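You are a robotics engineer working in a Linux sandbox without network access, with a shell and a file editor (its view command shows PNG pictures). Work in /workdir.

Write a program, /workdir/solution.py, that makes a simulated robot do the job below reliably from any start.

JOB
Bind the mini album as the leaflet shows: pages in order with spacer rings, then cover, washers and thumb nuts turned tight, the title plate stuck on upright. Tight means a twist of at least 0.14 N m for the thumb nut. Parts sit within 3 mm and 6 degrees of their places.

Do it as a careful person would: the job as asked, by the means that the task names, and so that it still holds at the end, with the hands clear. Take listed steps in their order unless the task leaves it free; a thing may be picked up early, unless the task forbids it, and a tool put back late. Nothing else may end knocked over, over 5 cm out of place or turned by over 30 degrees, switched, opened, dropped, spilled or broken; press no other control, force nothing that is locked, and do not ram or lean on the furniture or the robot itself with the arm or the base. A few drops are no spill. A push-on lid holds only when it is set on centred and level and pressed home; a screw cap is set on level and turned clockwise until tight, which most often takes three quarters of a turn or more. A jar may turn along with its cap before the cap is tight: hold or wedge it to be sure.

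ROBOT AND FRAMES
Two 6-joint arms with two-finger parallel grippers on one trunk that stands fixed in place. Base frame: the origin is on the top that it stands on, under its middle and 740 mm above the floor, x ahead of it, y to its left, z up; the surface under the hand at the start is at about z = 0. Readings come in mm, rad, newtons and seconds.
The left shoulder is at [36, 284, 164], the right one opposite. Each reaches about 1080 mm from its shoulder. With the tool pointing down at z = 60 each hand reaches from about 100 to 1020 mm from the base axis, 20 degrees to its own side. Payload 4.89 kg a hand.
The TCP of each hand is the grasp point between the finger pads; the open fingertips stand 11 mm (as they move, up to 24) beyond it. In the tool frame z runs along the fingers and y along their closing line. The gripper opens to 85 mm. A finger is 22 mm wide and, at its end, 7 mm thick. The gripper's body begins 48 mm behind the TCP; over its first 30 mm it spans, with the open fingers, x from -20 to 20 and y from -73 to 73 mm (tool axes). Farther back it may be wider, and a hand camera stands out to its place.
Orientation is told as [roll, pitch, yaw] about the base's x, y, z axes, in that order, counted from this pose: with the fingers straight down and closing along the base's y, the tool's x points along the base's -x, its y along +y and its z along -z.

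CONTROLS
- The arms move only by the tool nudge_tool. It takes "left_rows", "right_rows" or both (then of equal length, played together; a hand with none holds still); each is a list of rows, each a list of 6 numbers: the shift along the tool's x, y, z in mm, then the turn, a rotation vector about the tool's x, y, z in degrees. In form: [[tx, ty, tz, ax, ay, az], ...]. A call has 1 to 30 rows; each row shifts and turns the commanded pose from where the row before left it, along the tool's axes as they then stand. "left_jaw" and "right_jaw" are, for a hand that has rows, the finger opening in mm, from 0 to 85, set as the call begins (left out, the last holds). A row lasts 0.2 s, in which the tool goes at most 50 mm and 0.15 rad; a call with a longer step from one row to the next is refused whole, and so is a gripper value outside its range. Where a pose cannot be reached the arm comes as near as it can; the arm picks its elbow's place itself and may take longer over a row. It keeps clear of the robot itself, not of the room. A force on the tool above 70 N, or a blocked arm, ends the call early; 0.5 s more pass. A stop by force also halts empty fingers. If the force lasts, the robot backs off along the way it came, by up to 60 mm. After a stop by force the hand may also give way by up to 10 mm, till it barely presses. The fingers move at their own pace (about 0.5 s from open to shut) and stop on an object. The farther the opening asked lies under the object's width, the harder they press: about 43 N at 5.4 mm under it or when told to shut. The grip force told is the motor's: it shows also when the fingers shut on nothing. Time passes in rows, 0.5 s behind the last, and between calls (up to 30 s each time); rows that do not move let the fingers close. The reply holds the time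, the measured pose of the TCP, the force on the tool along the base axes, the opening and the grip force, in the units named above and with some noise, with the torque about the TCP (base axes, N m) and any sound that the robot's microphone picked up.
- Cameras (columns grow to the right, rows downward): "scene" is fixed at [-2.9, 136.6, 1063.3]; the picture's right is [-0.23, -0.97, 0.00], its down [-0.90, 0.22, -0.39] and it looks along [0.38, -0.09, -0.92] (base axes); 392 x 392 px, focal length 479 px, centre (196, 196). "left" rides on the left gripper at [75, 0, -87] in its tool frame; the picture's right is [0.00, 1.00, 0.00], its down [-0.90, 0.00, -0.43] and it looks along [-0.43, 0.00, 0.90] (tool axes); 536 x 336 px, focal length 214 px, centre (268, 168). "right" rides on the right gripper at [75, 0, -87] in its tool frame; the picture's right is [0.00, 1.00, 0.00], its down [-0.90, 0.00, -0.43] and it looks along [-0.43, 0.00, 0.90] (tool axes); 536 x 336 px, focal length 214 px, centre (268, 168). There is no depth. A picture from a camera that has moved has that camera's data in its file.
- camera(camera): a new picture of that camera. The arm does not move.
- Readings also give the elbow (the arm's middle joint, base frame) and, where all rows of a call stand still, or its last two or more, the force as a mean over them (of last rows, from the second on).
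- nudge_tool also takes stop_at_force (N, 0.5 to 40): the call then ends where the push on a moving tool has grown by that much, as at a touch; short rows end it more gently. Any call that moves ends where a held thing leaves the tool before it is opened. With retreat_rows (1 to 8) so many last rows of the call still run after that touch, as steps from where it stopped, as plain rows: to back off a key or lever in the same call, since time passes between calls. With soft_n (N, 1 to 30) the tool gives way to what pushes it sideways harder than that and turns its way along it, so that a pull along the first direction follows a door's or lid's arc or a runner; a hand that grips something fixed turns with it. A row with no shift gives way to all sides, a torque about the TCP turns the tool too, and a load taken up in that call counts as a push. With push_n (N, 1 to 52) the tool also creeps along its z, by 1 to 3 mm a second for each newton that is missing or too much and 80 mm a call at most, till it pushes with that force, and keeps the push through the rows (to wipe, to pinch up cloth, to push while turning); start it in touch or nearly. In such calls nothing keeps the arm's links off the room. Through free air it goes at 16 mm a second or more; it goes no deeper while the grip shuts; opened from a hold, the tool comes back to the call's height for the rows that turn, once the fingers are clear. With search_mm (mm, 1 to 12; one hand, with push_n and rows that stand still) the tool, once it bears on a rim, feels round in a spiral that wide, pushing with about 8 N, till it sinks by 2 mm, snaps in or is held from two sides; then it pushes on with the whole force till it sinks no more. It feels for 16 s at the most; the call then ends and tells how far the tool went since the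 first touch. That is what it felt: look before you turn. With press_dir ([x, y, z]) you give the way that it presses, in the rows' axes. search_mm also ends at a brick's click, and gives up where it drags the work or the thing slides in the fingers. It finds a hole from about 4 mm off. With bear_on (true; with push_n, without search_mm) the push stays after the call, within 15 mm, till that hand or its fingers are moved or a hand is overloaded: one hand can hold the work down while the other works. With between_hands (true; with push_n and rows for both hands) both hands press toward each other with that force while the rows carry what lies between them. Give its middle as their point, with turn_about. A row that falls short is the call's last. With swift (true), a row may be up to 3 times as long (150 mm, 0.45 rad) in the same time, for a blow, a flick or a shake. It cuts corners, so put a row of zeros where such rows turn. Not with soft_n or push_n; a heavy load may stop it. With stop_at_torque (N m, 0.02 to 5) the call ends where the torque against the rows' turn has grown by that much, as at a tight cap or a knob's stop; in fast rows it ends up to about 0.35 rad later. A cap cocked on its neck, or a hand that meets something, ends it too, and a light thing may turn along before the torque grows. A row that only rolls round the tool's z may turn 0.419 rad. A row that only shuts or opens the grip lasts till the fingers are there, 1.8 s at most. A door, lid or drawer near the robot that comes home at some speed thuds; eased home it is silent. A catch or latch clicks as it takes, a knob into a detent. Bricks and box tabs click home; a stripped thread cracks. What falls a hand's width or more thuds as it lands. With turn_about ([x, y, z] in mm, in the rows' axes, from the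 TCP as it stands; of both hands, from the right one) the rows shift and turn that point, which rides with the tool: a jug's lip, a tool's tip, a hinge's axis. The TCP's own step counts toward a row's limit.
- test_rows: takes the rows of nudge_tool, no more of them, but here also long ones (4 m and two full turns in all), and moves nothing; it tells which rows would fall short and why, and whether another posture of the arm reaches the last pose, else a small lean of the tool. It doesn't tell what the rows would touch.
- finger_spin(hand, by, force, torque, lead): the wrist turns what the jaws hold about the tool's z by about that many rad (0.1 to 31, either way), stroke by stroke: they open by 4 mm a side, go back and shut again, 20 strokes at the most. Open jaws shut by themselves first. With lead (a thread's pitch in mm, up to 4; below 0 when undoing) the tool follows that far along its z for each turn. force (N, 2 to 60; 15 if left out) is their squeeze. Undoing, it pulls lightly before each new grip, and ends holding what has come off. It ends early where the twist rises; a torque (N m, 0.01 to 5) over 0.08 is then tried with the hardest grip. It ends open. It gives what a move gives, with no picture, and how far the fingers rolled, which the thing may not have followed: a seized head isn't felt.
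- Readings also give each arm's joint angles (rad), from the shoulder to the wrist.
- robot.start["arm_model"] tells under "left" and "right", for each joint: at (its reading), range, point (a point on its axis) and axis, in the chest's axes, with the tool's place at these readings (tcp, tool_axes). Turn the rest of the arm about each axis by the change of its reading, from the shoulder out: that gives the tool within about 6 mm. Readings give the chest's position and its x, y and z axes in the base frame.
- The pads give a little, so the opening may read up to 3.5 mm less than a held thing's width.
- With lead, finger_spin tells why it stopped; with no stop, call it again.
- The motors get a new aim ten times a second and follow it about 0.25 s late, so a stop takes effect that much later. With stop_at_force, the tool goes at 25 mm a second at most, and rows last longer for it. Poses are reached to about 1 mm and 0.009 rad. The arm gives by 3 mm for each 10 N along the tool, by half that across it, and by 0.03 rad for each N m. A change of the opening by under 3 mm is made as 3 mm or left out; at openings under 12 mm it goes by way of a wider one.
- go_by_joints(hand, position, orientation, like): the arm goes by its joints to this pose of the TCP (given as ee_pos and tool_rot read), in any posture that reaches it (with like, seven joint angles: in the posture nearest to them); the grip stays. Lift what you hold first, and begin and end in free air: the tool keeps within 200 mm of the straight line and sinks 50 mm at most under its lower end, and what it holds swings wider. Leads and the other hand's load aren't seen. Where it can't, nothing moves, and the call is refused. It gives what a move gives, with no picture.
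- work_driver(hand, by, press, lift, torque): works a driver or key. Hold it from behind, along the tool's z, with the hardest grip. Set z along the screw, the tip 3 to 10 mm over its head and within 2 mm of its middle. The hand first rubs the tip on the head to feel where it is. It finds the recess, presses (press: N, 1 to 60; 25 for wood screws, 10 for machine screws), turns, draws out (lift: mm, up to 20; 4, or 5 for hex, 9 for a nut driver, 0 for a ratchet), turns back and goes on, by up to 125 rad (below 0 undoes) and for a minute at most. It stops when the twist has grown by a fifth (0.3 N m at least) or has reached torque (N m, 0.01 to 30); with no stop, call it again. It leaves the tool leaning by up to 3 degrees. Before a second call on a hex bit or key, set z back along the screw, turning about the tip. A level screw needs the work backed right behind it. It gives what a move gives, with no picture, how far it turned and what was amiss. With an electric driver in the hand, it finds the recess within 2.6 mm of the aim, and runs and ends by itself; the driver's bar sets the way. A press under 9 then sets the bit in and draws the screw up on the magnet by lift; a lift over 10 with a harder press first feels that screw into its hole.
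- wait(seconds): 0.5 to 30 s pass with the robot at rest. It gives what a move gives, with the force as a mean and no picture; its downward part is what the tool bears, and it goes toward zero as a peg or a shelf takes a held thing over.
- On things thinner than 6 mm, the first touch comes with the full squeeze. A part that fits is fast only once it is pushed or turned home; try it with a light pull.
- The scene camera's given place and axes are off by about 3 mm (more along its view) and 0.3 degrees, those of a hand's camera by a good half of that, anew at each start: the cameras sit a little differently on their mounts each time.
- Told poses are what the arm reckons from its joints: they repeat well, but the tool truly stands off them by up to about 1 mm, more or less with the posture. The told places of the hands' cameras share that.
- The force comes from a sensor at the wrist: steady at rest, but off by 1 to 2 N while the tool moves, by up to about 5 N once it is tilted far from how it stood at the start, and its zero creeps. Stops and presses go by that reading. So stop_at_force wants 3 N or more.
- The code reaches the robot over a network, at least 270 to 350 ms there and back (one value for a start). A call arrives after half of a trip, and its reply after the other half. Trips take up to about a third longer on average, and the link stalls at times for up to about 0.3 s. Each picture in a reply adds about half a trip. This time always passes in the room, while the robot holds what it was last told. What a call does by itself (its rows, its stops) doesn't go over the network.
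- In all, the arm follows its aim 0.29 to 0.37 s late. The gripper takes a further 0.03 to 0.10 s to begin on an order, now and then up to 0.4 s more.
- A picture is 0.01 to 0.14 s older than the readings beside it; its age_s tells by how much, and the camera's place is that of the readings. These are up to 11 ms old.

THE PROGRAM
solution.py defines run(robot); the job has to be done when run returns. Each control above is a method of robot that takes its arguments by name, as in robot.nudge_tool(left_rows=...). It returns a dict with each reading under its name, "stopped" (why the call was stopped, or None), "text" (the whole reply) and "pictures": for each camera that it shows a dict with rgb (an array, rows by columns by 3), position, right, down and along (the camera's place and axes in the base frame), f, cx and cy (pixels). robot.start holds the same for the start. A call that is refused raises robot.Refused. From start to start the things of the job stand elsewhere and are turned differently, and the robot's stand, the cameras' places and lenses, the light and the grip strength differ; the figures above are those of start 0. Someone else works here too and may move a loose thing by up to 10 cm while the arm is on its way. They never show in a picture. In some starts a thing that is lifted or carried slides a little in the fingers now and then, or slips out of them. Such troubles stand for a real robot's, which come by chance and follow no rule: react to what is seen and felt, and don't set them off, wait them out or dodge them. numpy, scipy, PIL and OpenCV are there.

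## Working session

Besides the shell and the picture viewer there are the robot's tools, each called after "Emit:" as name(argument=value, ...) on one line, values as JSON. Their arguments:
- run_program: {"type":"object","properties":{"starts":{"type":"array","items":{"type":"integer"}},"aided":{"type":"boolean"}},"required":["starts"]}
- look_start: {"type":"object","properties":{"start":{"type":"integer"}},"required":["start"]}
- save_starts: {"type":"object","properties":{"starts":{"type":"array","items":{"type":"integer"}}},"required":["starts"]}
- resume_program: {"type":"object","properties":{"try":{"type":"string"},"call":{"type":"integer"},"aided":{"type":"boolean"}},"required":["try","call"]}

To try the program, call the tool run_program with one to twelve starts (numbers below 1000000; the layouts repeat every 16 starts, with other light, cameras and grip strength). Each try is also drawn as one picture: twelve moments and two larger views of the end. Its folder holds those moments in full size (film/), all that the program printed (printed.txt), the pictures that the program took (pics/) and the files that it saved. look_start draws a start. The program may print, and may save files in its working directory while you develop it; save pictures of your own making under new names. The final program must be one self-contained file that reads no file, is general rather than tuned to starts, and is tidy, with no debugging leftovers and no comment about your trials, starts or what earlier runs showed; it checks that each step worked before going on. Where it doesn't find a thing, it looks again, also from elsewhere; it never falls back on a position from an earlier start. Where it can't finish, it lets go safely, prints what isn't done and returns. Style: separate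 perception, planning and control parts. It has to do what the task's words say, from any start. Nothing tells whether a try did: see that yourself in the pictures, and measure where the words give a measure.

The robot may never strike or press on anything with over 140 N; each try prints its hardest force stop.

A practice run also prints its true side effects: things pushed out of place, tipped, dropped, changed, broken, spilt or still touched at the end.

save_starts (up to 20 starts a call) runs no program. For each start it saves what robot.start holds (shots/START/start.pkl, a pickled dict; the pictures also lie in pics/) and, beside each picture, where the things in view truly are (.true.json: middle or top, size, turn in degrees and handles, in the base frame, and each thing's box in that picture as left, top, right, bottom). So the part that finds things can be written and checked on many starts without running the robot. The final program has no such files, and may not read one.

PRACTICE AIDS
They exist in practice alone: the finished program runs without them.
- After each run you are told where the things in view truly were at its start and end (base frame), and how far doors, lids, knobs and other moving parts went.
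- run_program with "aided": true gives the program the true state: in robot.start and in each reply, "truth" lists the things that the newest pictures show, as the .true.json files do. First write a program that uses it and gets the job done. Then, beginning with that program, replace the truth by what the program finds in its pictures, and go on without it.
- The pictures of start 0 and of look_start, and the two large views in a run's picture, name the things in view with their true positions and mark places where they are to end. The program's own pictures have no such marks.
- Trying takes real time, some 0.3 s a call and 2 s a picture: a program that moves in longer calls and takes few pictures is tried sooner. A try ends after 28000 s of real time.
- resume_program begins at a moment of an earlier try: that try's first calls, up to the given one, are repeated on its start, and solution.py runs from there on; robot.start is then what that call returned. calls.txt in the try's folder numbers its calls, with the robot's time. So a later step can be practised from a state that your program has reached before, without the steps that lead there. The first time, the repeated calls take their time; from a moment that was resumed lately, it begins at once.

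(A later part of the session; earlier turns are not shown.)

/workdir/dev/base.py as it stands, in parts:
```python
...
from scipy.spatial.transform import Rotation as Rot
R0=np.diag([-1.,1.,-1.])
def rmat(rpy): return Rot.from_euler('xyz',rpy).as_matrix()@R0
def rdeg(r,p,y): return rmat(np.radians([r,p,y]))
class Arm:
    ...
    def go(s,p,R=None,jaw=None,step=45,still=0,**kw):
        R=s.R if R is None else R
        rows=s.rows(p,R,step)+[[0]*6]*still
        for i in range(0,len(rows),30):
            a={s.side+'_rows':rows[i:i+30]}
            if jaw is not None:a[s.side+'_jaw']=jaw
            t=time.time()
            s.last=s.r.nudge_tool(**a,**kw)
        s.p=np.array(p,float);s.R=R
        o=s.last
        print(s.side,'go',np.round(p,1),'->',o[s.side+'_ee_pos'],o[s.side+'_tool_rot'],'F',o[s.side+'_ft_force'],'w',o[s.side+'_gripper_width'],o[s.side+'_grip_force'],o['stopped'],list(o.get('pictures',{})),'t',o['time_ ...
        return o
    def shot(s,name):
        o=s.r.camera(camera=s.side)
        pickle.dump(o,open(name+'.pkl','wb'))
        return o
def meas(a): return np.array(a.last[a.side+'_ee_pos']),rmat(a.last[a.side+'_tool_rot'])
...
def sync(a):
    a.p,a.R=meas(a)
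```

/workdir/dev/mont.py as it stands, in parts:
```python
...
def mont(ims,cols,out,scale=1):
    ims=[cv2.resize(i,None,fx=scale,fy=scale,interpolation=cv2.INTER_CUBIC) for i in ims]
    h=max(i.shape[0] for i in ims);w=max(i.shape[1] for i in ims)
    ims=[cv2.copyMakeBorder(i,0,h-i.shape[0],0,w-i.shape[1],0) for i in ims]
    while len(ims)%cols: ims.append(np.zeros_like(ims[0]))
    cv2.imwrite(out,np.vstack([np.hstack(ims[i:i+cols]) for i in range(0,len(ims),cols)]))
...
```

```bash
cd /workdir; grep PROBE runs/004_start0/printed.txt; sed -n 1,45p runs/004_start0/printed.txt | cut -c1-125;  python3 -c "
import sys;sys.path.insert(0,'dev')
from mont import *
g=lambda n:pickle.load(open(f'runs/004_start0/{n}.pkl','rb'))['pictures']['left']['rgb'][::-1,::-1,::-1][70:190,208:328]
mont([g(n) for n in ('pre','grip','lift','hover','probe0_0','probe0_3')],3,'view/a.png',4)
"
```

```text
PROBE 0 0 [389.2 126.4  98.5] [389.4, 126.5, 89.4] [0.2, -0.2, 1.3] [0.03, 0.05, 0.0] True 15.7
PROBE 0 0.5 [389.4 127.4  98.8] [390.0, 126.7, 89.3] [0.0, -0.6, 1.4] [0.08, 0.0, 0.0] True 15.7
PROBE 0 1 [389.1 127.8  98.7] [389.4, 127.5, 89.0] [0.1, -0.2, 0.4] [0.04, 0.0, 0.0] True 15.7
PROBE 0 1.5 [389.3 127.7  99. ] [389.8, 127.6, 86.9] [0.3, -0.2, 0.7] [0.04, 0.06, -0.01] False 15.7
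PROBE 0 2 [388.8 128.6  99.4] [390.0, 128.3, 89.3] [-0.1, -0.9, 1.2] [0.03, 0.02, -0.01] True 15.7
PROBE 0 3 [389.1 129.8  99.2] [389.2, 129.7, 97.3] [0.1, -0.6, 1.1] [0.07, 0.02, -0.01] True 15.7
PROBE 0 -0.5 [389.3 126.3  99.3] [389.4, 126.5, 96.4] [-0.1, 0.0, 0.3] [0.01, 0.01, 0.0] True 15.7
PROBE 0 -1 [389.2 125.4  98.5] [389.3, 125.7, 97.3] [0.5, -0.3, 0.9] [0.03, 0.06, -0.01] True 15.7
PROBE 0 -1.5 [389.4 125.4  99. ] [389.3, 125.8, 97.0] [0.4, -0.4, 1.0] [0.05, 0.07, 0.01] True 15.7
PROBE 0 -2 [389.2 125.3  98.2] [389.1, 125.6, 96.9] [0.2, -0.4, 1.0] [0.05, 0.04, 0.0] True 15.7
PROBE 0.7 0 [389.5 126.5  98.9] [390.1, 126.4, 86.3] [-0.2, 0.0, 0.6] [0.04, -0.01, 0.01] False 15.7
PROBE 1.4 0 [390.7 125.6  98.4] [390.5, 126.7, 87.9] [-0.1, 0.1, 0.9] [-0.01, 0.04, -0.01] True 15.7
PROBE 2.1 0 [391.4 126.1  98.9] [391.5, 126.6, 95.6] [0.0, 0.0, 1.1] [0.03, 0.01, 0.0] True 15.7
PROBE -0.7 0 [388.  126.5  98.6] [388.8, 126.2, 93.2] [-0.1, -0.4, 1.0] [0.05, 0.0, -0.01] True 15.7
PROBE -1.4 0 [388.  127.4  98.2] [388.1, 127.3, 93.1] [0.1, -0.1, 0.9] [0.0, 0.01, -0.01] True 15.7
PROBE -2.1 0 [387.7 126.2  99.1] [387.7, 126.4, 93.2] [0.1, -0.4, 1.4] [0.05, 0.04, 0.0] True 15.7
left go [388 233 100] -> [388.3, 233.3, 99.6] [0.0, -0.002, 0.0] F [0.3, -0.6, 0.8] w 30.1 0.0 None [] t 2.0
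left go [387.5 233.2  45. ] -> [386.8, 233.8, 44.4] [0.0, 0.002, 0.0] F [0.2, -0.1, 0.9] w 30.1 0.1 None [] t 3.4
left go [388.2 232.6  45.6] -> [388.0, 232.4, 45.7] [0.0, 0.0, 0.0] F [-0.1, 0.3, 0.7] w 30.1 0.2 None [] t 4.5
left go [387.7 233.4  44.9] -> [388.1, 233.4, 44.8] [0.0, 0.0, 0.0] F [-0.5, 0.0, 0.8] w 30.1 0.0 None [] t 5.7
left go [387.1 233.2  45.1] -> [387.4, 233.7, 44.7] [0.0, 0.0, 0.0] F [0.3, -0.2, 0.6] w 30.1 0.1 None [] t 6.8
left go [387.2 232.7  45.4] -> [387.0, 232.7, 44.9] [0.0, 0.0, 0.0] F [0.0, -0.1, 0.2] w 30.1 0.2 None [] t 8.0
left go [387.2 232.7  34.4] -> [387.6, 232.7, 34.5] [0.0, 0.0, 0.0] F [-0.1, -0.2, 1.0] w 30.1 0.1 None [] t 9.6
left go [387.2 232.7  34.4] -> [387.5, 232.7, 34.4] [0.0, 0.0, 0.0] F [-0.1, 0.0, 0.7] w 15.7 19.8 None [] t 11.8
left go [387.2 232.7 114.4] -> [386.9, 232.6, 113.8] [0.0, 0.0, 0.0] F [0.0, -0.1, -0.3] w 15.7 20.3 None [] t 13.6
left go [389.3 126.5 106. ] -> [388.9, 126.4, 105.7] [0.0, 0.0, 0.0] F [0.3, 0.3, 0.3] w 15.7 20.5 None [] t 15.6
left go [389.7 126.6 106.3] -> [390.1, 126.5, 105.4] [0.0, 0.0, 0.0] F [0.2, 0.2, 0.1] w 15.7 20.8 None [] t 16.8
left go [388.9 126.6 106.9] -> [389.0, 126.6, 106.5] [0.0, 0.0, 0.0] F [0.4, 0.5, 0.4] w 15.7 20.7 None [] t 17.9
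left go [389.2 126.5 106.4] -> [389.0, 126.6, 106.4] [0.0, 0.0, 0.0] F [0.3, 0.4, 0.6] w 15.7 20.7 None [] t 19.1
left go [389.5 126.4 106. ] -> [389.8, 126.3, 105.7] [0.0, 0.0, 0.0] F [0.2, 0.2, 0.5] w 15.7 20.8 None [] t 20.2
left go [389.3 126.5  99. ] -> [388.8, 126.6, 98.7] [0.0, 0.0, 0.0] F [-0.1, -0.1, 0.8] w 15.7 20.4 None [] t 21.8
left go [389.8 126.4  99.3] -> [390.1, 126.2, 98.8] [0.0, 0.0, 0.0] F [-0.2, 0.0, 0.4] w 15.7 20.6 None [] t 22.9
left go [389.  126.7  99.5] -> [389.0, 126.7, 99.7] [0.0, 0.0, 0.0] F [0.0, 0.1, 0.2] w 15.7 20.9 None [] t 24.1
left go [389.3 126.5  98.8] -> [389.2, 126.4, 98.5] [0.0, 0.0, 0.0] F [-0.2, 0.0, 0.2] w 15.7 21.2 None [] t 25.3
left go [389.4 126.6  99.3] -> [389.2, 126.4, 98.5] [0.0, 0.0, 0.0] F [0.2, 0.0, 0.1] w 15.7 20.7 None [] t 26.4
left go [389.4 126.6  87.3] -> [389.4, 126.5, 89.4] [0.0, 0.0, 0.0] F [0.2, -0.2, 1.3] w 15.7 21.2 stopped in row 6 (left han
PROBE 0 0 [389.2 126.4  98.5] [389.4, 126.5, 89.4] [0.2, -0.2, 1.3] [0.03, 0.05, 0.0] True 15.7
left go [389.4 126.6 102.3] -> [389.1, 126.6, 102.2] [0.0, 0.0, 0.0] F [0.3, 0.0, 0.1] w 15.7 20.8 None [] t 30.3
left go [389.3 127.   99. ] -> [389.3, 127.5, 99.0] [0.0, 0.0, 0.0] F [0.4, -0.3, 0.1] w 15.7 20.7 None [] t 31.4
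left go [389.3 126.5  99. ] -> [389.1, 126.7, 99.0] [0.0, 0.0, 0.0] F [0.2, -0.1, 0.3] w 15.7 20.3 None [] t 32.6
left go [389.5 126.8  99. ] -> [389.1, 126.7, 99.0] [0.0, 0.0, 0.0] F [0.2, 0.1, 0.3] w 15.7 20.7 None [] t 33.8
left go [389.7 127.1  99. ] -> [389.4, 127.4, 98.8] [0.0, 0.0, 0.0] F [0.0, 0.1, 0.1] w 15.7 20.7 None [] t 35.0
left go [389.6 126.7  99.2] -> [389.4, 127.4, 98.8] [0.0, 0.0, 0.0] F [-0.1, 0.1, 0.4] w 15.7 21.1 None [] t 36.1
left go [389.6 126.7  87.2] -> [390.0, 126.7, 89.3] [0.0, 0.0, 0.0] F [0.0, -0.6, 1.4] w 15.7 21.1 stopped in row 6 (left han
PROBE 0 0.5 [389.4 127.4  98.8] [390.0, 126.7, 89.3] [0.0, -0.6, 1.4] [0.08, 0.0, 0.0] True 15.7
left go [389.6 126.7 102.2] -> [390.0, 126.6, 101.9] [0.0, 0.0, 0.0] F [0.3, -0.2, 0.0] w 15.7 21.3 None [] t 39.5
left go [389.3 127.5  99. ] -> [389.1, 127.9, 98.7] [0.0, 0.0, 0.0] F [0.4, 0.0, 0.6] w 15.7 21.0 None [] t 40.6
left go [389.5 127.1  99.3] -> [389.1, 127.8, 98.8] [0.0, 0.0, 0.0] F [0.4, -0.2, 0.4] w 15.7 20.7 None [] t 41.8
left go [389.7 126.8  99.5] -> [389.9, 126.4, 98.9] [0.0, 0.0, 0.0] F [0.3, -0.2, 0.8] w 15.7 20.7 None [] t 42.9
left go [389.1 127.9  99.6] -> [389.2, 127.6, 99.7] [0.0, 0.0, 0.0] F [0.1, -0.5, 0.3] w 15.7 21.1 None [] t 44.1
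left go [389.2 127.8  98.9] -> [389.1, 127.8, 98.7] [0.0, 0.0, 0.0] F [0.5, -0.5, 0.4] w 15.7 20.9 None [] t 45.2
left go [389.2 127.8  86.9] -> [389.4, 127.5, 89.0] [0.0, 0.0, 0.0] F [0.1, -0.2, 0.4] w 15.7 20.4 stopped in row 6 (left han
PROBE 0 1 [389.1 127.8  98.7] [389.4, 127.5, 89.0] [0.1, -0.2, 0.4] [0.04, 0.0, 0.0] True 15.7
left go [389.2 127.8 101.9] -> [389.2, 127.7, 102.4] [0.0, 0.0, 0.0] F [0.0, -0.4, -0.1] w 15.7 20.8 None [] t 48.6
left go [389.3 128.   99. ] -> [389.3, 127.7, 99.1] [0.0, 0.0, 0.0] F [0.0, -0.4, 0.5] w 15.7 20.8 None [] t 49.7
left go [389.3 128.3  98.9] -> [389.3, 128.7, 99.1] [0.0, 0.0, 0.0] F [0.0, -0.3, 0.6] w 15.7 20.4 None [] t 50.9
left go [389.3 127.6  98.8] -> [389.1, 127.5, 99.3] [0.0, 0.0, 0.0] F [0.1, -0.2, 0.4] w 15.7 20.7 None [] t 52.0
left go [389.5 128.1  98.5] -> [389.4, 128.6, 99.1] [0.0, 0.0, 0.0] F [0.1, -0.1, 0.6] w 15.7 20.4 None [] t 53.1
left go [389.4 127.5  98.4] -> [389.3, 127.7, 99.0] [0.0, 0.0, 0.0] F [0.2, -0.2, 0.0] w 15.7 20.9 None [] t 54.3
left go [389.4 127.5  86.4] -> [389.8, 127.6, 86.9] [0.0, 0.0, 0.0] F [0.3, -0.2, 0.7] w 15.7 20.8 None [] t 56.4
PROBE 0 1.5 [389.3 127.7  99. ] [389.8, 127.6, 86.9] [0.3, -0.2, 0.7] [0.04, 0.06, -0.01] False 15.7
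```

View /workdir/view/a.png

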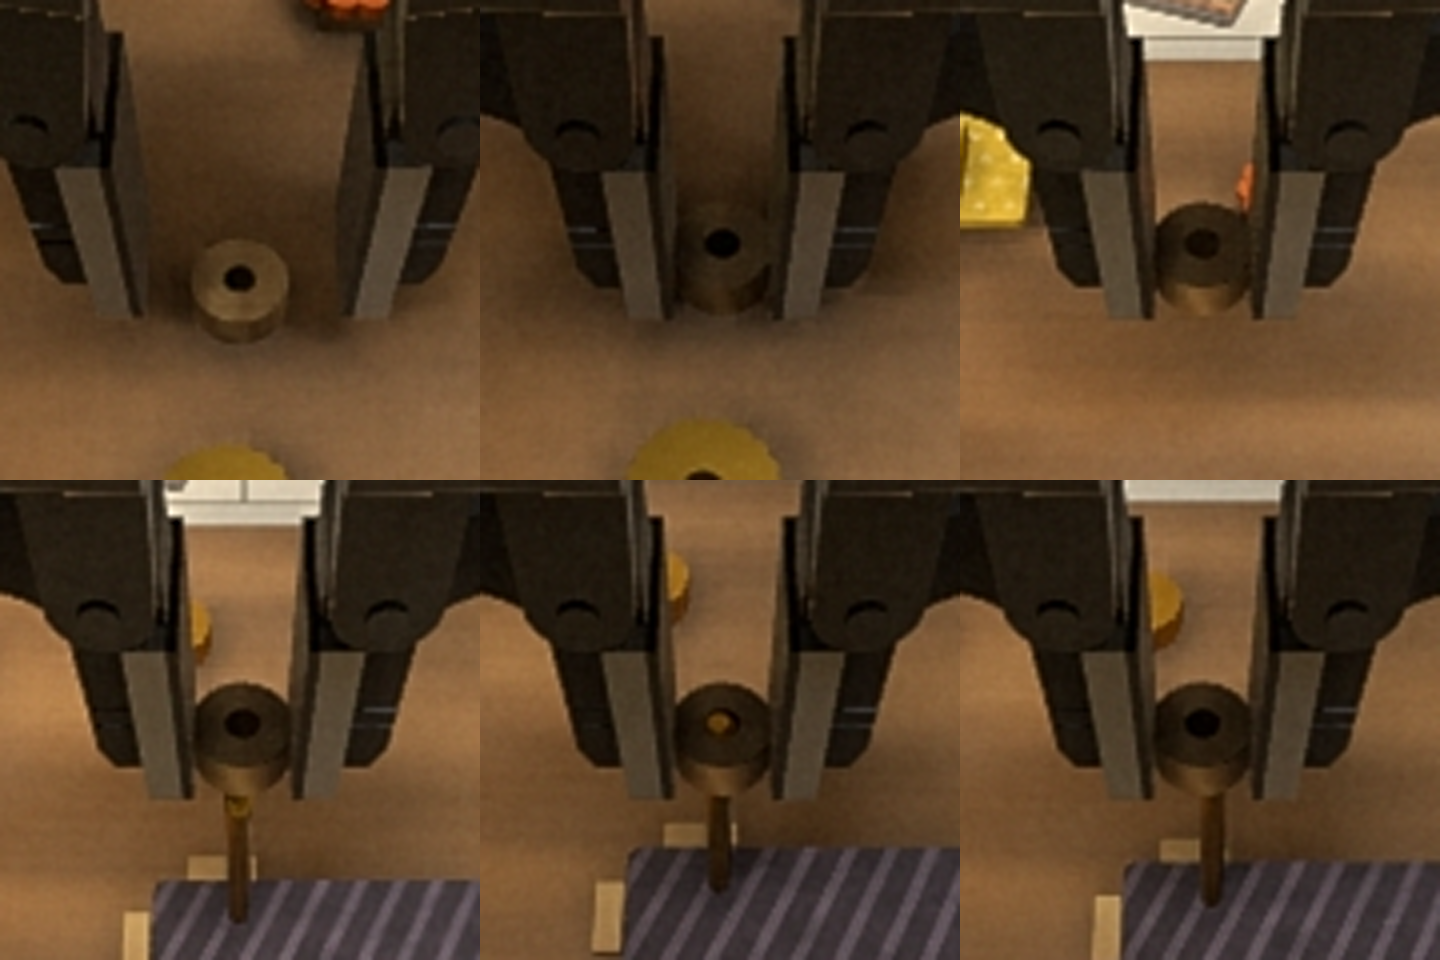

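```bash
cd /workdir; cat dev/base.py > solution.py; cat >> solution.py <<'EOF'
def run(robot):
    L=Arm(robot,'left');R=rdeg(0,0,0)
    log=[]
    def rec(tag):
        o=L.last;log.append((tag,L.p.copy(),np.array(o['left_ee_pos']),np.array(o['left_tool_rot']),np.array(o['left_joint angles'])))
    L.go([389,127,140],R,jaw=30);rec('a')
    for i in range(14): L.go(L.p+[0.2,0,0]);rec('x')
    for i in range(10): L.go(L.p+[-0.2,0,0]);rec('-x')
    for i in range(10): L.go(L.p+[0,0.2,0]);rec('y')
    for i in range(10): L.go(L.p+[0,-0.2,0]);rec('-y')
    for i in range(10): L.go(L.p+[0,0,-1]);rec('z')
    for i in range(4):
        L.go([420,100+20*i,150]);rec('away')
        L.last=robot.go_by_joints(hand='left',position=[389,127,140],orientation=[0,0,0]);L.p=np.array([389.,127,140]);rec('joint')
        L.go(L.p);rec('zero')
    print(L.last['text'])
    pickle.dump(log,open('log.pkl','wb'))
EOF
```

```text
(no output)
```

Emit:
run_program(starts=[0], aided=true)

```text
start 0: the program ran to its end; ended at 78 s after 67 calls; force stops 0; side effects: none; picture: runs/005_start0/film.png
truly, at the start (base frame, mm): album page middle [370.0, -170.0, 21.0], turned -90.0 degrees; spacer ring middle [471.0, 23.0, 12.0], turned -134.0 degrees; spacer ring middle [281.0, 208.0, 12.0], turned 68.0 degrees; album page middle [265.0, 340.0, 21.0], turned -90.0 degrees; spacer ring middle [175.0, -5.0, 4.0], turned -117.0 degrees; spacer ring middle [135.0, 12.0, 4.0], turned -107.0 degrees; album page middle [470.0, 340.0, 21.0], turned -90.0 degrees; spacer ring middle [388.0, 233.0, 12.0], turned 178.0 degrees; spacer ring middle [340.0, -26.0, 12.0], turned -156.0 degrees; album page middle [265.0, -170.0, 21.0], turned -90.0 degrees; spacer ring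 middle [575.0, 354.0, 4.0], turned -108.0 degrees; spacer ring middle [200.0, -140.0, 12.0], turned -157.0 degrees; album front cover middle [471.0, -170.0, 18.0], turned -90.0 degrees; title plate middle [370.0, 340.0, 19.0], turned -90.0 degrees; flower washer middle [460.0, 210.0, 18.0], turned -90.0 degrees; flower washer middle [460.0, -40.0, 18.0], turned -90.0 degrees
truly, at the end (base frame, mm): album page middle [370.0, -170.0, 21.0], turned -90.0 degrees; spacer ring middle [471.0, 23.0, 12.0], turned -134.0 degrees; spacer ring middle [281.0, 208.0, 12.0], turned 68.0 degrees; album page middle [265.0, 340.0, 21.0], turned -90.0 degrees; spacer ring middle [175.0, -5.0, 4.0], turned -117.0 degrees; spacer ring middle [135.0, 12.0, 4.0], turned -107.0 degrees; album page middle [470.0, 340.0, 21.0], turned -90.0 degrees; spacer ring middle [388.0, 233.0, 12.0], turned 178.0 degrees; spacer ring middle [340.0, -26.0, 12.0], turned -156.0 degrees; album page middle [265.0, -170.0, 21.0], turned -90.0 degrees; spacer ring middle [575.0, 354.0, 4.0], turned -108.0 degrees; spacer ring middle [200.0, -140.0, 12.0], turned -157.0 degrees; album front cover middle [471.0, -170.0, 18.0], turned -90.0 degrees; title plate middle [370.0, 340.0, 19.0], turned -90.0 degrees; flower washer middle [460.0, 210.0, 18.0], turned -90.0 degrees; flower washer middle [460.0, -40.0, 18.0], turned -90.0 degrees
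 go [389.8 127.  136. ] -> [389.6, 127.3, 135.5] [0.0, 0.0, 0.0] F [0.2, 0.0, 0.6] w 30.1 0.1 None [] t 56.9
left go [389.8 127.  135. ] -> [389.7, 127.2, 134.7] [0.0, 0.0, 0.0] F [0.3, -0.3, 0.7] w 30.1 0.1 None [] t 58.0
left go [389.8 127.  134. ] -> [389.7, 127.2, 134.6] [0.0, 0.0, 0.0] F [0.2, -0.1, 0.4] w 30.1 0.1 None [] t 59.2
left go [389.8 127.  133. ] -> [389.7, 127.0, 132.6] [0.0, 0.0, 0.0] F [0.0, -0.1, 0.5] w 30.1 0.0 None [] t 60.3
left go [389.8 127.  132. ] -> [389.7, 127.1, 131.8] [0.0, 0.0, 0.0] F [0.1, -0.1, 0.7] w 30.1 0.0 None [] t 61.5
left go [389.8 127.  131. ] -> [389.8, 127.2, 130.6] [0.0, 0.0, 0.0] F [0.0, -0.4, 1.0] w 30.1 0.0 None [] t 62.6
left go [389.8 127.  130. ] -> [389.8, 127.1, 129.8] [0.0, 0.0, 0.0] F [0.1, -0.3, 0.9] w 30.1 0.1 None [] t 63.7
left go [420 100 150] -> [419.5, 99.9, 149.7] [0.002, 0.002, 0.0] F [-0.5, -0.2, -0.2] w 30.1 0.1 None [] t 65.1
left go [389. 127. 140.] -> [389.3, 126.9, 139.5] [0.0, 0.0, 0.0] F [0.5, -0.3, 0.3] w 30.1 0.2 None [] t 67.5
left go [420 120 150] -> [419.7, 120.5, 150.0] [0.0, 0.002, 0.0] F [-0.1, -0.1, 0.2] w 30.1 0.1 None [] t 68.7
left go [389. 127. 140.] -> [389.2, 126.9, 139.9] [0.0, 0.0, 0.0] F [0.7, -0.3, 0.3] w 30.1 0.1 None [] t 71.0
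left go [420 140 150] -> [420.2, 140.2, 150.0] [-0.002, 0.002, 0.0] F [-0.3, -0.7, 0.1] w 30.1 0.0 None [] t 72.2
left go [389. 127. 140.] -> [389.1, 127.0, 140.1] [0.0, 0.0, 0.0] F [0.4, 0.0, 0.5] w 30.1 0.1 None [] t 74.5
left go [420 160 150] -> [419.6, 160.3, 149.9] [-0.002, 0.0, 0.0] F [0.0, 0.0, 0.2] w 30.1 0.1 None [] t 75.9
left go [389. 127. 140.] -> [389.3, 127.1, 139.8] [0.0, 0.0, 0.0] F [0.6, 0.2, 0.1] w 30.1 0.0 None [] t 78.3
time_s: 78.3
left_ee_pos: [389.3, 127.1, 139.8]
left_tool_rot: [0.0, 0.0, 0.0]
left_ft_force: [0.6, 0.2, 0.1]
left_mean force: [0.72, 0.34, 0.23]
left_torque: [-0.01, 0.09, -0.01]
left_gripper_width: 30.1
left_grip_force: 0.0
left_joint angles: [0.419, -0.031, 0.0, 2.157, 2.128, 1.571, 0.419]
left_elbow: [45.0, 419.0, 589.0]
right_ee_pos: [486.1, -280.3, 312.8]
right_tool_rot: [0.0, 0.002, 0.0]
right_ft_force: [-0.2, 0.1, 0.0]
right_mean force: [-0.14, 0.25, 0.14]
right_torque: [-0.02, -0.03, 0.0]
right_gripper_width: 85.0
right_grip_force: 0.1
right_joint angles: [0.014, -0.148, 0.0, 1.794, 1.644, 1.571, 0.012]
right_elbow: [-2.8, -414.0, 584.1]
left joints allow a turn about the tool's z of: [3.491, -2.618]
chest position: [0.0, 0.1, 163.8]
chest axes: [[1.0, 0.0, 0.0], [0.0, 1.0, 0.0], [0.0, 0.0, 1.0]]
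```

```bash
cd /workdir; python3 -c "
import pickle,numpy as np
np.set_printoptions(suppress=True,linewidth=200)
for t,c,m,r,j in pickle.load(open('runs/005_start0/log.pkl','rb')): print(t,c.round(1),(m-c).round(1),r,j[[0,1,3,4,5,6]])
"
```

```text
a [389. 127. 140.] [-0.2 -0.6  0.2] [ 0.002 -0.002  0.   ] [ 0.421 -0.031  2.157  2.126  1.573  0.421]
x [389.2 127.  140. ] [-0.2 -0.4  0.1] [0. 0. 0.] [ 0.419 -0.031  2.157  2.126  1.571  0.419]
x [389.4 127.  140. ] [-0.4 -0.4  0.1] [0. 0. 0.] [ 0.419 -0.031  2.157  2.126  1.571  0.419]
x [389.6 127.  140. ] [ 0.2 -0.3  0.1] [0. 0. 0.] [ 0.419 -0.03   2.155  2.126  1.571  0.419]
x [389.8 127.  140. ] [ 0.  -0.3  0.1] [0. 0. 0.] [ 0.419 -0.03   2.155  2.126  1.571  0.419]
x [390. 127. 140.] [-0.2 -0.3  0. ] [0. 0. 0.] [ 0.419 -0.03   2.155  2.126  1.571  0.419]
x [390.2 127.  140. ] [-0.4 -0.3  0. ] [0. 0. 0.] [ 0.419 -0.03   2.155  2.126  1.571  0.419]
x [390.4 127.  140. ] [-0.6 -0.3  0.1] [0. 0. 0.] [ 0.419 -0.03   2.155  2.126  1.571  0.419]
x [390.6 127.  140. ] [ 0.4  0.1 -0.1] [0. 0. 0.] [ 0.415 -0.028  2.154  2.126  1.571  0.417]
x [390.8 127.  140. ] [ 0.   0.1 -0.1] [0. 0. 0.] [ 0.417 -0.028  2.155  2.126  1.571  0.417]
x [391. 127. 140.] [-0.2  0.1 -0.1] [0. 0. 0.] [ 0.417 -0.028  2.155  2.126  1.571  0.417]
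x [391.2 127.  140. ] [-0.4  0.1 -0.1] [0. 0. 0.] [ 0.417 -0.028  2.155  2.126  1.571  0.417]
x [391.4 127.  140. ] [-0.6  0.1 -0.1] [0. 0. 0.] [ 0.417 -0.028  2.155  2.126  1.571  0.417]
x [391.6 127.  140. ] [ 0.4 -0.2 -0.1] [0. 0. 0.] [ 0.415 -0.026  2.152  2.128  1.571  0.417]
x [391.8 127.  140. ] [ 0.1 -0.3 -0.1] [0. 0. 0.] [ 0.415 -0.026  2.152  2.128  1.571  0.417]
-x [391.6 127.  140. ] [ 0.3 -0.3 -0.1] [0. 0. 0.] [ 0.415 -0.026  2.152  2.128  1.571  0.417]
-x [391.4 127.  140. ] [ 0.5 -0.2 -0.1] [0. 0. 0.] [ 0.415 -0.026  2.152  2.128  1.571  0.417]
-x [391.2 127.  140. ] [-0.3  0.   0. ] [0. 0. 0.] [ 0.417 -0.028  2.155  2.128  1.571  0.417]
-x [391. 127. 140.] [-0.2  0.   0.1] [0. 0. 0.] [ 0.417 -0.028  2.155  2.128  1.571  0.417]
-x [390.8 127.  140. ] [0. 0. 0.] [0. 0. 0.] [ 0.417 -0.028  2.155  2.128  1.571  0.417]
-x [390.6 127.  140. ] [0.2 0.  0. ] [0. 0. 0.] [ 0.417 -0.028  2.155  2.128  1.571  0.417]
-x [390.4 127.  140. ] [0.4 0.  0. ] [0. 0. 0.] [ 0.417 -0.028  2.155  2.128  1.571  0.417]
-x [390.2 127.  140. ] [0.6 0.  0. ] [0. 0. 0.] [ 0.417 -0.028  2.155  2.128  1.571  0.417]
-x [390. 127. 140.] [-0.2  0.2 -0.1] [0. 0. 0.] [ 0.417 -0.03   2.157  2.128  1.571  0.417]
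-x [389.8 127.  140. ] [ 0.   0.2 -0.1] [0. 0. 0.] [ 0.417 -0.03   2.157  2.128  1.571  0.417]
y [389.8 127.2 140. ] [ 0.   0.  -0.1] [0. 0. 0.] [ 0.417 -0.03   2.157  2.128  1.571  0.417]
y [389.8 127.4 140. ] [ 0.  -0.2 -0.1] [0. 0. 0.] [ 0.417 -0.03   2.157  2.128  1.571  0.417]
y [389.8 127.6 140. ] [ 0.  -0.4 -0.1] [0. 0. 0.] [ 0.417 -0.03   2.157  2.128  1.571  0.417]
y [389.8 127.8 140. ] [ 0.1 -0.6 -0.1] [0. 0. 0.] [ 0.417 -0.03   2.157  2.128  1.571  0.417]
y [389.8 128.  140. ] [ 0.2  0.2 -0.3] [0. 0. 0.] [ 0.415 -0.031  2.159  2.128  1.571  0.415]
y [389.8 128.2 140. ] [ 0.2  0.  -0.3] [0. 0. 0.] [ 0.415 -0.031  2.159  2.128  1.571  0.415]
y [389.8 128.4 140. ] [ 0.2 -0.2 -0.2] [0. 0. 0.] [ 0.415 -0.031  2.159  2.128  1.571  0.415]
y [389.8 128.6 140. ] [ 0.2 -0.4 -0.2] [0. 0. 0.] [ 0.415 -0.031  2.159  2.128  1.571  0.415]
y [389.8 128.8 140. ] [ 0.2 -0.6 -0.3] [0. 0. 0.] [ 0.415 -0.031  2.159  2.128  1.571  0.415]
y [389.8 129.  140. ] [ 0.2 -0.8 -0.3] [0. 0. 0.] [ 0.415 -0.031  2.159  2.128  1.571  0.415]
-y [389.8 128.8 140. ] [ 0.2 -0.6 -0.2] [0. 0. 0.] [ 0.415 -0.031  2.159  2.128  1.571  0.415]
-y [389.8 128.6 140. ] [ 0.2 -0.4 -0.3] [0. 0. 0.] [ 0.415 -0.031  2.159  2.128  1.571  0.415]
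-y [389.8 128.4 140. ] [ 0.2 -0.2 -0.3] [0. 0. 0.] [ 0.415 -0.031  2.159  2.128  1.571  0.415]
-y [389.8 128.2 140. ] [ 0.2  0.  -0.2] [0. 0. 0.] [ 0.415 -0.031  2.159  2.128  1.571  0.415]
-y [389.8 128.  140. ] [ 0.2  0.2 -0.3] [0. 0. 0.] [ 0.415 -0.031  2.159  2.128  1.571  0.415]
-y [389.8 127.8 140. ] [ 0.2  0.4 -0.3] [0. 0. 0.] [ 0.415 -0.031  2.159  2.128  1.571  0.415]
-y [389.8 127.6 140. ] [ 0.  -0.3 -0.2] [0. 0. 0.] [ 0.417 -0.03   2.157  2.128  1.571  0.417]
-y [389.8 127.4 140. ] [ 0.   0.  -0.2] [0. 0. 0.] [ 0.417 -0.03   2.157  2.128  1.571  0.417]
-y [389.8 127.2 140. ] [ 0.   0.2 -0.2] [0. 0. 0.] [ 0.417 -0.03   2.157  2.128  1.571  0.417]
-y [389.8 127.  140. ] [ 0.   0.4 -0.2] [0. 0. 0.] [ 0.417 -0.03   2.157  2.128  1.571  0.417]
z [389.8 127.  139. ] [ 0.   0.2 -0.3] [0. 0. 0.] [ 0.417 -0.028  2.159  2.131  1.571  0.417]
z [389.8 127.  138. ] [-0.1  0.1 -0.3] [0. 0. 0.] [ 0.417 -0.026  2.161  2.133  1.571  0.417]
z [389.8 127.  137. ] [ 0.1  0.3 -0.3] [0. 0. 0.] [ 0.417 -0.026  2.162  2.136  1.571  0.417]
z [389.8 127.  136. ] [-0.2  0.3 -0.5] [0. 0. 0.] [ 0.417 -0.024  2.164  2.14   1.571  0.417]
z [389.8 127.  135. ] [-0.1  0.2 -0.3] [0. 0. 0.] [ 0.417 -0.023  2.166  2.143  1.571  0.417]
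z [389.8 127.  134. ] [-0.1  0.2  0.6] [0. 0. 0.] [ 0.417 -0.023  2.166  2.143  1.571  0.417]
z [389.8 127.  133. ] [-0.1  0.  -0.4] [0. 0. 0.] [ 0.417 -0.019  2.168  2.149  1.571  0.417]
z [389.8 127.  132. ] [-0.1  0.1 -0.2] [0. 0. 0.] [ 0.417 -0.017  2.169  2.152  1.571  0.417]
z [389.8 127.  131. ] [ 0.   0.2 -0.4] [0. 0. 0.] [ 0.417 -0.016  2.171  2.155  1.571  0.417]
z [389.8 127.  130. ] [ 0.   0.1 -0.2] [0. 0. 0.] [ 0.417 -0.014  2.173  2.159  1.571  0.417]
away [420. 100. 150.] [-0.5 -0.1 -0.3] [0.002 0.002 0.   ] [0.445 0.056 2.04  2.094 1.571 0.445]
joint [389. 127. 140.] [-0.1  0.3 -0.1] [-0.002 -0.002  0.   ] [ 0.417 -0.033  2.161  2.129  1.569  0.417]
zero [389. 127. 140.] [ 0.3 -0.1 -0.5] [0. 0. 0.] [ 0.419 -0.03   2.157  2.128  1.571  0.419]
away [420. 120. 150.] [-0.3  0.5  0. ] [0.    0.002 0.   ] [0.403 0.023 2.073 2.096 1.571 0.403]
joint [389. 127. 140.] [ 0.  -0.1 -0.2] [ 0.    -0.002  0.   ] [ 0.419 -0.031  2.159  2.129  1.571  0.419]
zero [389. 127. 140.] [ 0.2 -0.1 -0.1] [0. 0. 0.] [ 0.419 -0.031  2.157  2.126  1.571  0.419]
away [420. 140. 150.] [0.2 0.2 0. ] [-0.002  0.002  0.   ] [ 0.361 -0.007  2.105  2.096  1.569  0.361]
joint [389. 127. 140.] [-0.3  0.2 -0.4] [ 0.002 -0.002  0.   ] [ 0.419 -0.031  2.159  2.129  1.573  0.421]
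zero [389. 127. 140.] [0.1 0.  0.1] [0. 0. 0.] [ 0.419 -0.031  2.157  2.126  1.571  0.419]
away [420. 160. 150.] [-0.4  0.3 -0.1] [-0.002  0.     0.   ] [ 0.318 -0.038  2.135  2.096  1.569  0.318]
joint [389. 127. 140.] [ 0.  -0.1 -0.4] [ 0.002 -0.002  0.   ] [ 0.421 -0.031  2.157  2.128  1.573  0.421]
zero [389. 127. 140.] [ 0.3  0.1 -0.2] [0. 0. 0.] [ 0.419 -0.031  2.157  2.128  1.571  0.419]
```

```bash
cd /workdir; python3 - <<'EOF'
s=open('dev/base.py').read()
s=s.replace("        print(s.side,'go'","        if VERB or o['stopped']: LOG(s.side,'go'")
s=s.replace("R0=np.diag","VERB=False\n_f=open('log.txt','w')\ndef LOG(*a): print(*a,file=_f,flush=True)\nR0=np.diag",1)
s+='''
def rep(tag,a,o):
    s=a.side;a.last=o
    extra=[l for l in o['text'].split('\\n') if not l.startswith(('time_s','left_','right_','chest','left joints','right joints'))]
    LOG(tag,o[s+'_ee_pos'],o[s+'_tool_rot'],'F',o[s+'_ft_force'],'T',o[s+'_torque'],'w',o[s+'_gripper_width'],o[s+'_grip_force'],'t',o['time_s'],extra)
def tr(o,name,near):
    T=[t for t in o.get('truth',[]) if name in t['name']]
    if not T: return None
    t=min(T,key=lambda t:np.linalg.norm(np.array(t['centre'][:len(near)])-near))
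    return t['centre'],t['yaw'],t['tilt']
'''
open('dev/base.py','w').write(s)
EOF
cat dev/base.py > solution.py; cat >> solution.py <<'EOF'
def run(robot):
    L=Arm(robot,'left');R=rdeg(0,0,0)
    L.go([387.5,233,100],R,jaw=30)
    L.go([387.5,233,34.4],R); L.go(L.p,jaw=0,still=3); rep('grip',L,L.last)
    L.go(L.p+[0,0,80])
    Z=[[0]*6]
    def prep(dx,dy):
        t=np.array([389.9+dx,127.5+dy,101])
        L.go(t+[0,0,3],R);L.go(t,R);rep(f'-- at {dx} {dy}',L,L.last)
    def back():
        sync(L);L.go([L.p[0],L.p[1],104],R,soft_n=1);rep('up',L,L.last);sync(L)
        o=robot.camera(camera='left');LOG('   ring',tr(o,'ring',L.p-[0,0,22]))
    for d in [(0,0),(0.8,0),(0,-0.9)]:
        prep(*d)
        o=robot.nudge_tool(left_rows=[[0,0,2,0,0,0]]*15,soft_n=1,stop_at_force=8);rep('soft',L,o);back()
    for d in [(0,0),(-0.8,0),(2,0),(0,-2.5),(-2,2)]:
        prep(*d)
        o=robot.nudge_tool(left_rows=Z*2,push_n=8,search_mm=4);rep('search',L,o);back()
    for d in [(0,0),(0,0.9)]:
        prep(*d)
        o=robot.nudge_tool(left_rows=Z*15,push_n=4,soft_n=1);rep('push',L,o);back()
EOF
```

```text
(no output)
```

Emit:
run_program(starts=[0], aided=true)

```text
start 0: the program ran to its end; ended at 116 s after 54 calls; force stops 0; side effects: al ring20 is still touched; picture: runs/006_start0/film.png
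truly, at the start (base frame, mm): album page middle [370.0, -170.0, 21.0], turned -90.0 degrees; spacer ring middle [471.0, 23.0, 12.0], turned -134.0 degrees; spacer ring middle [281.0, 208.0, 12.0], turned 68.0 degrees; album page middle [265.0, 340.0, 21.0], turned -90.0 degrees; spacer ring middle [175.0, -5.0, 4.0], turned -117.0 degrees; spacer ring middle [135.0, 12.0, 4.0], turned -107.0 degrees; album page middle [470.0, 340.0, 21.0], turned -90.0 degrees; spacer ring middle [388.0, 233.0, 12.0], turned 178.0 degrees; spacer ring middle [340.0, -26.0, 12.0], turned -156.0 degrees; album page middle [265.0, -170.0, 21.0], turned -90.0 degrees; spacer ring middle [575.0, 354.0, 4.0], turned -108.0 degrees; spacer ring middle [200.0, -140.0, 12.0], turned -157.0 degrees; album front cover middle [471.0, -170.0, 18.0], turned -90.0 degrees; title plate middle [370.0, 340.0, 19.0], turned -90.0 degrees; flower washer middle [460.0, 210.0, 18.0], turned -90.0 degrees; flower washer middle [460.0, -40.0, 18.0], turned -90.0 degrees
truly, at the end (base frame, mm): album page middle [370.0, -170.0, 21.0], turned -90.0 degrees; spacer ring middle [471.0, 22.0, 12.0], turned -134.0 degrees; spacer ring middle [281.0, 208.0, 12.0], turned 68.0 degrees; album page middle [265.0, 340.0, 21.0], turned -90.0 degrees; spacer ring middle [175.0, -5.0, 4.0], turned -117.0 degrees; spacer ring middle [135.0, 12.0, 4.0], turned -107.0 degrees; album page middle [470.0, 339.0, 21.0], turned -90.0 degrees; spacer ring middle [391.0, 128.0, 81.0], turned 178.0 degrees; spacer ring middle [340.0, -26.0, 12.0], turned -156.0 degrees; album page middle [265.0, -170.0, 21.0], turned -90.0 degrees; spacer ring middle [575.0, 354.0, 4.0], turned -108.0 degrees; spacer ring middle [200.0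, -140.0, 12.0], turned -157.0 degrees; album front cover middle [471.0, -170.0, 18.0], turned -90.0 degrees; title plate middle [370.0, 340.0, 19.0], turned -90.0 degrees; flower washer middle [460.0, 209.0, 18.0], turned -90.0 degrees; flower washer middle [460.0, -40.0, 18.0], turned -90.0 degrees
```

```bash
cd /workdir; cat runs/006_start0/log.txt
```

```text
grip [387.0, 233.5, 34.1] [0.0, 0.0, 0.0] F [0.2, 0.2, 0.6] T [-0.02, 0.02, -0.01] w 15.7 43.5 t 5.3 []
-- at 0 0 [389.8, 127.4, 100.7] [0.0, 0.0, 0.0] F [-0.2, -0.2, 0.7] T [0.02, -0.01, -0.02] w 15.7 42.4 t 9.4 []
soft [390.1, 127.3, 89.2] [0.0, 0.0, 0.0] F [0.0, -0.2, 2.0] T [0.01, 0.05, 0.02] w 15.7 42.8 t 11.9 ["stopped in row 9 (left hand): the force on the tool changed by as much as was asked; the commanded pose now lies on the row's line, as far along as the tool got"]
up [389.9, 127.4, 103.6] [0.0, 0.0, 0.0] F [-0.1, -0.2, 0.0] T [0.02, 0.0, -0.02] w 15.7 42.8 t 13.1 []
   ring ([391.0, 127.0, 82.0], 178.0, 0)
-- at 0.8 0 [390.7, 126.9, 101.3] [0.0, 0.0, 0.0] F [0.3, 0.1, 0.2] T [-0.02, 0.05, -0.02] w 15.7 42.8 t 15.8 []
soft [390.5, 127.1, 89.4] [0.0, 0.0, 0.0] F [-0.3, -0.2, 2.4] T [0.03, 0.05, 0.01] w 15.7 42.6 t 18.3 ["stopped in row 9 (left hand): the force on the tool changed by as much as was asked; the commanded pose now lies on the row's line, as far along as the tool got"]
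up [390.7, 126.9, 103.9] [0.0, 0.0, 0.0] F [0.3, -0.2, 0.0] T [0.03, 0.04, -0.03] w 15.7 43.1 t 19.5 []
   ring ([392.0, 127.0, 82.0], 178.0, 0)
-- at 0 -0.9 [389.7, 127.1, 100.8] [0.0, 0.0, 0.0] F [0.2, 0.2, 0.5] T [-0.02, 0.03, -0.01] w 15.7 42.6 t 22.2 []
soft [389.4, 127.0, 71.3] [0.0, 0.0, 0.0] F [-0.1, 0.0, 0.8] T [-0.01, -0.03, -0.01] w 15.7 42.5 t 26.2 []
up [389.8, 126.8, 103.7] [0.0, 0.0, 0.0] F [0.2, 0.0, -0.4] T [0.0, 0.04, -0.02] w 15.7 42.7 t 27.3 []
   ring ([391.0, 127.0, 82.0], 178.0, 0)
-- at 0 0 [390.1, 127.6, 100.4] [0.0, 0.0, 0.0] F [0.2, -0.2, 0.3] T [0.02, 0.02, -0.01] w 15.7 43.3 t 30.1 []
search [389.3, 127.9, 38.0] [-0.003, -0.003, 0.0] F [0.2, -0.3, 1.9] T [0.07, 0.0, 0.0] w 15.7 42.7 t 37.9 ['the left tool went since the first touch: [-1.0, 0.4, -51.1]', 'stopped in row 2 (left hand): it sank and bears again, or is held from two sides; the commanded pose is now the measured one']
up [389.4, 127.8, 103.7] [-0.003, -0.003, 0.0] F [-0.3, -0.4, -0.2] T [0.05, -0.03, -0.03] w 15.7 43.1 t 39.2 []
   ring ([391.0, 128.0, 82.0], 178.0, 0)
-- at -0.8 0 [388.9, 128.1, 101.2] [-0.002, 0.005, -0.002] F [0.0, -0.2, 0.6] T [0.03, 0.0, -0.01] w 15.7 42.8 t 42.0 []
search [388.7, 125.6, 38.1] [0.012, 0.0, -0.002] F [0.6, -0.5, 1.3] T [-0.03, 0.02, 0.0] w 15.7 42.5 t 52.4 ['the left tool went since the first touch: [-0.2, -1.9, 0.3]', 'stopped in row 2 (left hand): it sank and bears again, or is held from two sides; the commanded pose is now the measured one']
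up [388.3, 126.0, 103.6] [0.005, 0.004, 0.0] F [0.3, 0.0, -0.1] T [0.0, 0.04, -0.01] w 15.7 43.0 t 53.7 []
   ring ([389.0, 126.0, 82.0], 178.0, 1)
-- at 2 0 [391.9, 127.3, 101.3] [-0.005, -0.003, 0.0] F [0.2, 0.0, 0.3] T [-0.01, 0.03, -0.01] w 15.7 43.1 t 56.5 []
search [389.0, 127.2, 37.9] [-0.004, -0.002, -0.002] F [0.2, -0.2, 1.9] T [0.03, 0.02, 0.0] w 15.7 42.6 t 66.0 ['the left tool went since the first touch: [-3.0, -0.2, -59.1]', 'stopped in row 2 (left hand): it sank and bears again, or is held from two sides; the commanded pose is now the measured one']
up [389.3, 127.1, 104.2] [-0.004, -0.002, -0.002] F [0.2, -0.3, -0.1] T [0.06, 0.03, -0.03] w 15.7 42.3 t 67.3 []
   ring ([390.0, 127.0, 82.0], 178.0, 0)
-- at 0 -2.5 [389.7, 124.7, 100.8] [0.005, -0.004, -0.002] F [0.1, -0.1, 0.2] T [0.01, 0.03, -0.02] w 15.7 42.4 t 70.0 []
search [389.1, 124.4, 97.4] [0.0, 0.002, 0.005] F [-0.7, -2.9, 7.8] T [-0.02, 0.02, -0.03] w 15.7 42.6 t 87.8 ['the left tool went since the first touch: [-1.0, -0.5, 0.3]']
up [389.0, 125.8, 100.4] [0.0, 0.002, -0.003] F [0.2, -0.2, 0.0] T [0.04, 0.04, -0.03] w 15.7 42.6 t 88.9 []
   ring ([390.0, 126.0, 79.0], 178.0, 0)
-- at -2 2 [387.8, 129.8, 101.1] [0.0, 0.002, -0.003] F [0.2, -0.2, 0.4] T [0.04, 0.03, -0.01] w 15.7 42.5 t 91.7 []
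search [390.1, 129.8, 90.1] [0.0, -0.002, -0.003] F [-0.2, -0.5, 1.9] T [0.0, 0.04, 0.0] w 15.7 43.0 t 98.7 ['the left tool went since the first touch: [2.2, -0.2, -7.1]', 'stopped in row 2 (left hand): it sank and bears again, or is held from two sides; the commanded pose is now the measured one']
up [389.9, 129.8, 103.8] [0.0, -0.002, -0.003] F [0.4, -0.1, 0.1] T [0.02, 0.06, -0.01] w 15.7 43.0 t 99.8 []
   ring ([391.0, 130.0, 82.0], 178.0, 0)
-- at 0 0 [390.3, 127.5, 100.6] [0.001, -0.002, 0.005] F [0.1, 0.1, 0.2] T [-0.01, 0.03, 0.0] w 15.7 42.8 t 102.7 []
push [390.5, 127.5, 97.8] [0.001, -0.002, 0.005] F [0.2, 0.2, 3.6] T [0.01, 0.08, 0.0] w 15.7 42.9 t 106.7 []
up [390.3, 127.6, 101.8] [0.001, -0.002, -0.004] F [-0.2, 0.0, -0.2] T [-0.01, -0.01, -0.02] w 15.7 43.6 t 107.8 []
   ring ([391.0, 127.0, 80.0], 178.0, 0)
-- at 0 0.9 [389.5, 128.6, 101.6] [-0.003, 0.005, 0.005] F [0.1, -0.2, 0.3] T [0.05, 0.03, -0.01] w 15.7 43.5 t 110.6 []
push [389.6, 128.5, 89.6] [-0.005, 0.003, 0.005] F [1.2, -0.1, 3.0] T [-0.03, 0.0, 0.0] w 15.7 42.6 t 114.5 []
up [389.7, 128.3, 102.8] [0.004, 0.004, -0.004] F [0.0, 0.2, -0.5] T [-0.02, 0.02, -0.03] w 15.7 42.9 t 115.7 []
   ring ([391.0, 128.0, 81.0], 178.0, 0)
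```

```bash
cd /workdir; cat > dev/exp1.py <<'EOF'
def tip(w): return float(np.interp(w,[0,16,24,40,57,70,85],[24.1,24.5,24.1,22.6,19.8,16.3,11]))
HEX=[(0,0)]+[(r*np.cos(a),r*np.sin(a)) for r,n,o in((1,6,0),(1.75,6,30),(2,6,0)) for a in np.radians(o+360/n*np.arange(n))]
def down(a,z,step,f=3):
    o=a.go([a.p[0],a.p[1],z],step=step,stop_at_force=f)
    if o['stopped']: a.p[2]=o[a.side+'_ee_pos'][2]
    return bool(o['stopped'])
def pick(a,xy,yaw,w,ztip,pre=14):
    R=rdeg(0,0,yaw)
    a.go([a.p[0],a.p[1],125]);a.go([*xy,125],R,jaw=min(85,w+pre))
    a.go([*xy,ztip+tip(w)+22],still=1);a.shot(f'pre{N[0]}')
    a.go([*xy,ztip+tip(w)]);a.go(a.p);a.go(a.p,jaw=max(0,w-8),still=3);rep('grip',a,a.last);a.shot(f'grip{N[0]}')
    g=meas(a)[0]
    a.go([*xy,125]);return g
N=[0]
def thread(a,xy,drop,zseat):
    # drop: TCP z minus part bottom z
    N[0]+=1
    a.go([*xy,72+drop+16],still=1);o=a.shot(f'hover{N[0]}')
    xy=np.array(xy,float)
    for level,sp in((72,1.3),(63,0.55)):
        for k,d in enumerate(HEX):
            a.go([a.p[0],a.p[1],level+drop+2]);a.go([*(xy+np.array(d)*sp),level+drop+2])
            if not down(a,level+drop-3.5,0.6): break
            rep(f'  blocked {level} {k}',a,a.last)
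        else: LOG('FAILED');return
        rep(f'  passed {level} {k}',a,a.last);xy=xy+np.array(d)*sp
        if zseat>=63: return
    s=down(a,zseat+drop+3,3,5);s2=down(a,zseat+drop-2,0.7,3);rep(f'  seat {s} {s2} want {zseat+drop:.1f}',a,a.last)
def release(a,w,name):
    a.go(a.p,jaw=w+8,still=2);a.go([a.p[0],a.p[1],125]);o=a.shot(f'after{N[0]}');LOG('   now',name,[ (t['centre'],t['yaw'],t['tilt']) for t in o['truth'] if name in t['name'] and abs(t['centre'][0]-380)<30 and abs(t['centre'][1]-85)<60])
def run(robot):
    L=Arm(robot,'left');Rr=Arm(robot,'right')
    Rr.go([430,-330,300])
    posts=[np.array([389.6,127.2]),np.array([389.6,43.6])];mid=(posts[0]+posts[1])/2
    rings=[(388,233,8),(281,208,8),(340,-26,8),(471,23,8),(200,-140,8),(175,-5,0),(135,12,0),(575,354,0)]
    z=12
    for i,c in enumerate([(370,-170),(265,340),(470,340),(265,-170)]):
        g=pick(L,(c[0]-6.3,c[1]),90,23,20.5)
        thread(L,mid+[-25.3,0],g[2]-16,z);release(L,23,'page');z+=3
        for j in range(2):
            r=rings[2*i+j];g=pick(L,r[:2],0,16,r[2]+2)
            thread(L,posts[j]+g[:2]-r[:2],g[2]-r[2],z);release(L,16,'ring')
        z+=8
    g=pick(L,(470.5,-170),90,57,13);thread(L,mid+[-19,0],g[2]-16,z);release(L,57,'cover');z+=4
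    for j,r in enumerate([(460,210),(460,-40)]):
        g=pick(L,r,0,24,15.5);thread(L,posts[j]+g[:2]-r,g[2]-16,z);release(L,24,'washer')
    for j,r in enumerate([(470,145),(351,229)]):
        g=pick(L,r,0,20,11);thread(L,posts[j]+g[:2]-r,g[2]-8,63)
        break
EOF
cat dev/base.py dev/exp1.py > solution.py; sed -i 's/^        if VERB or o\[.stopped.\]: /        if VERB or (o["stopped"] and "as much" not in o["stopped"]): /' dev/base.py; cat dev/base.py dev/exp1.py > solution.py
```

```text
(no output)
```

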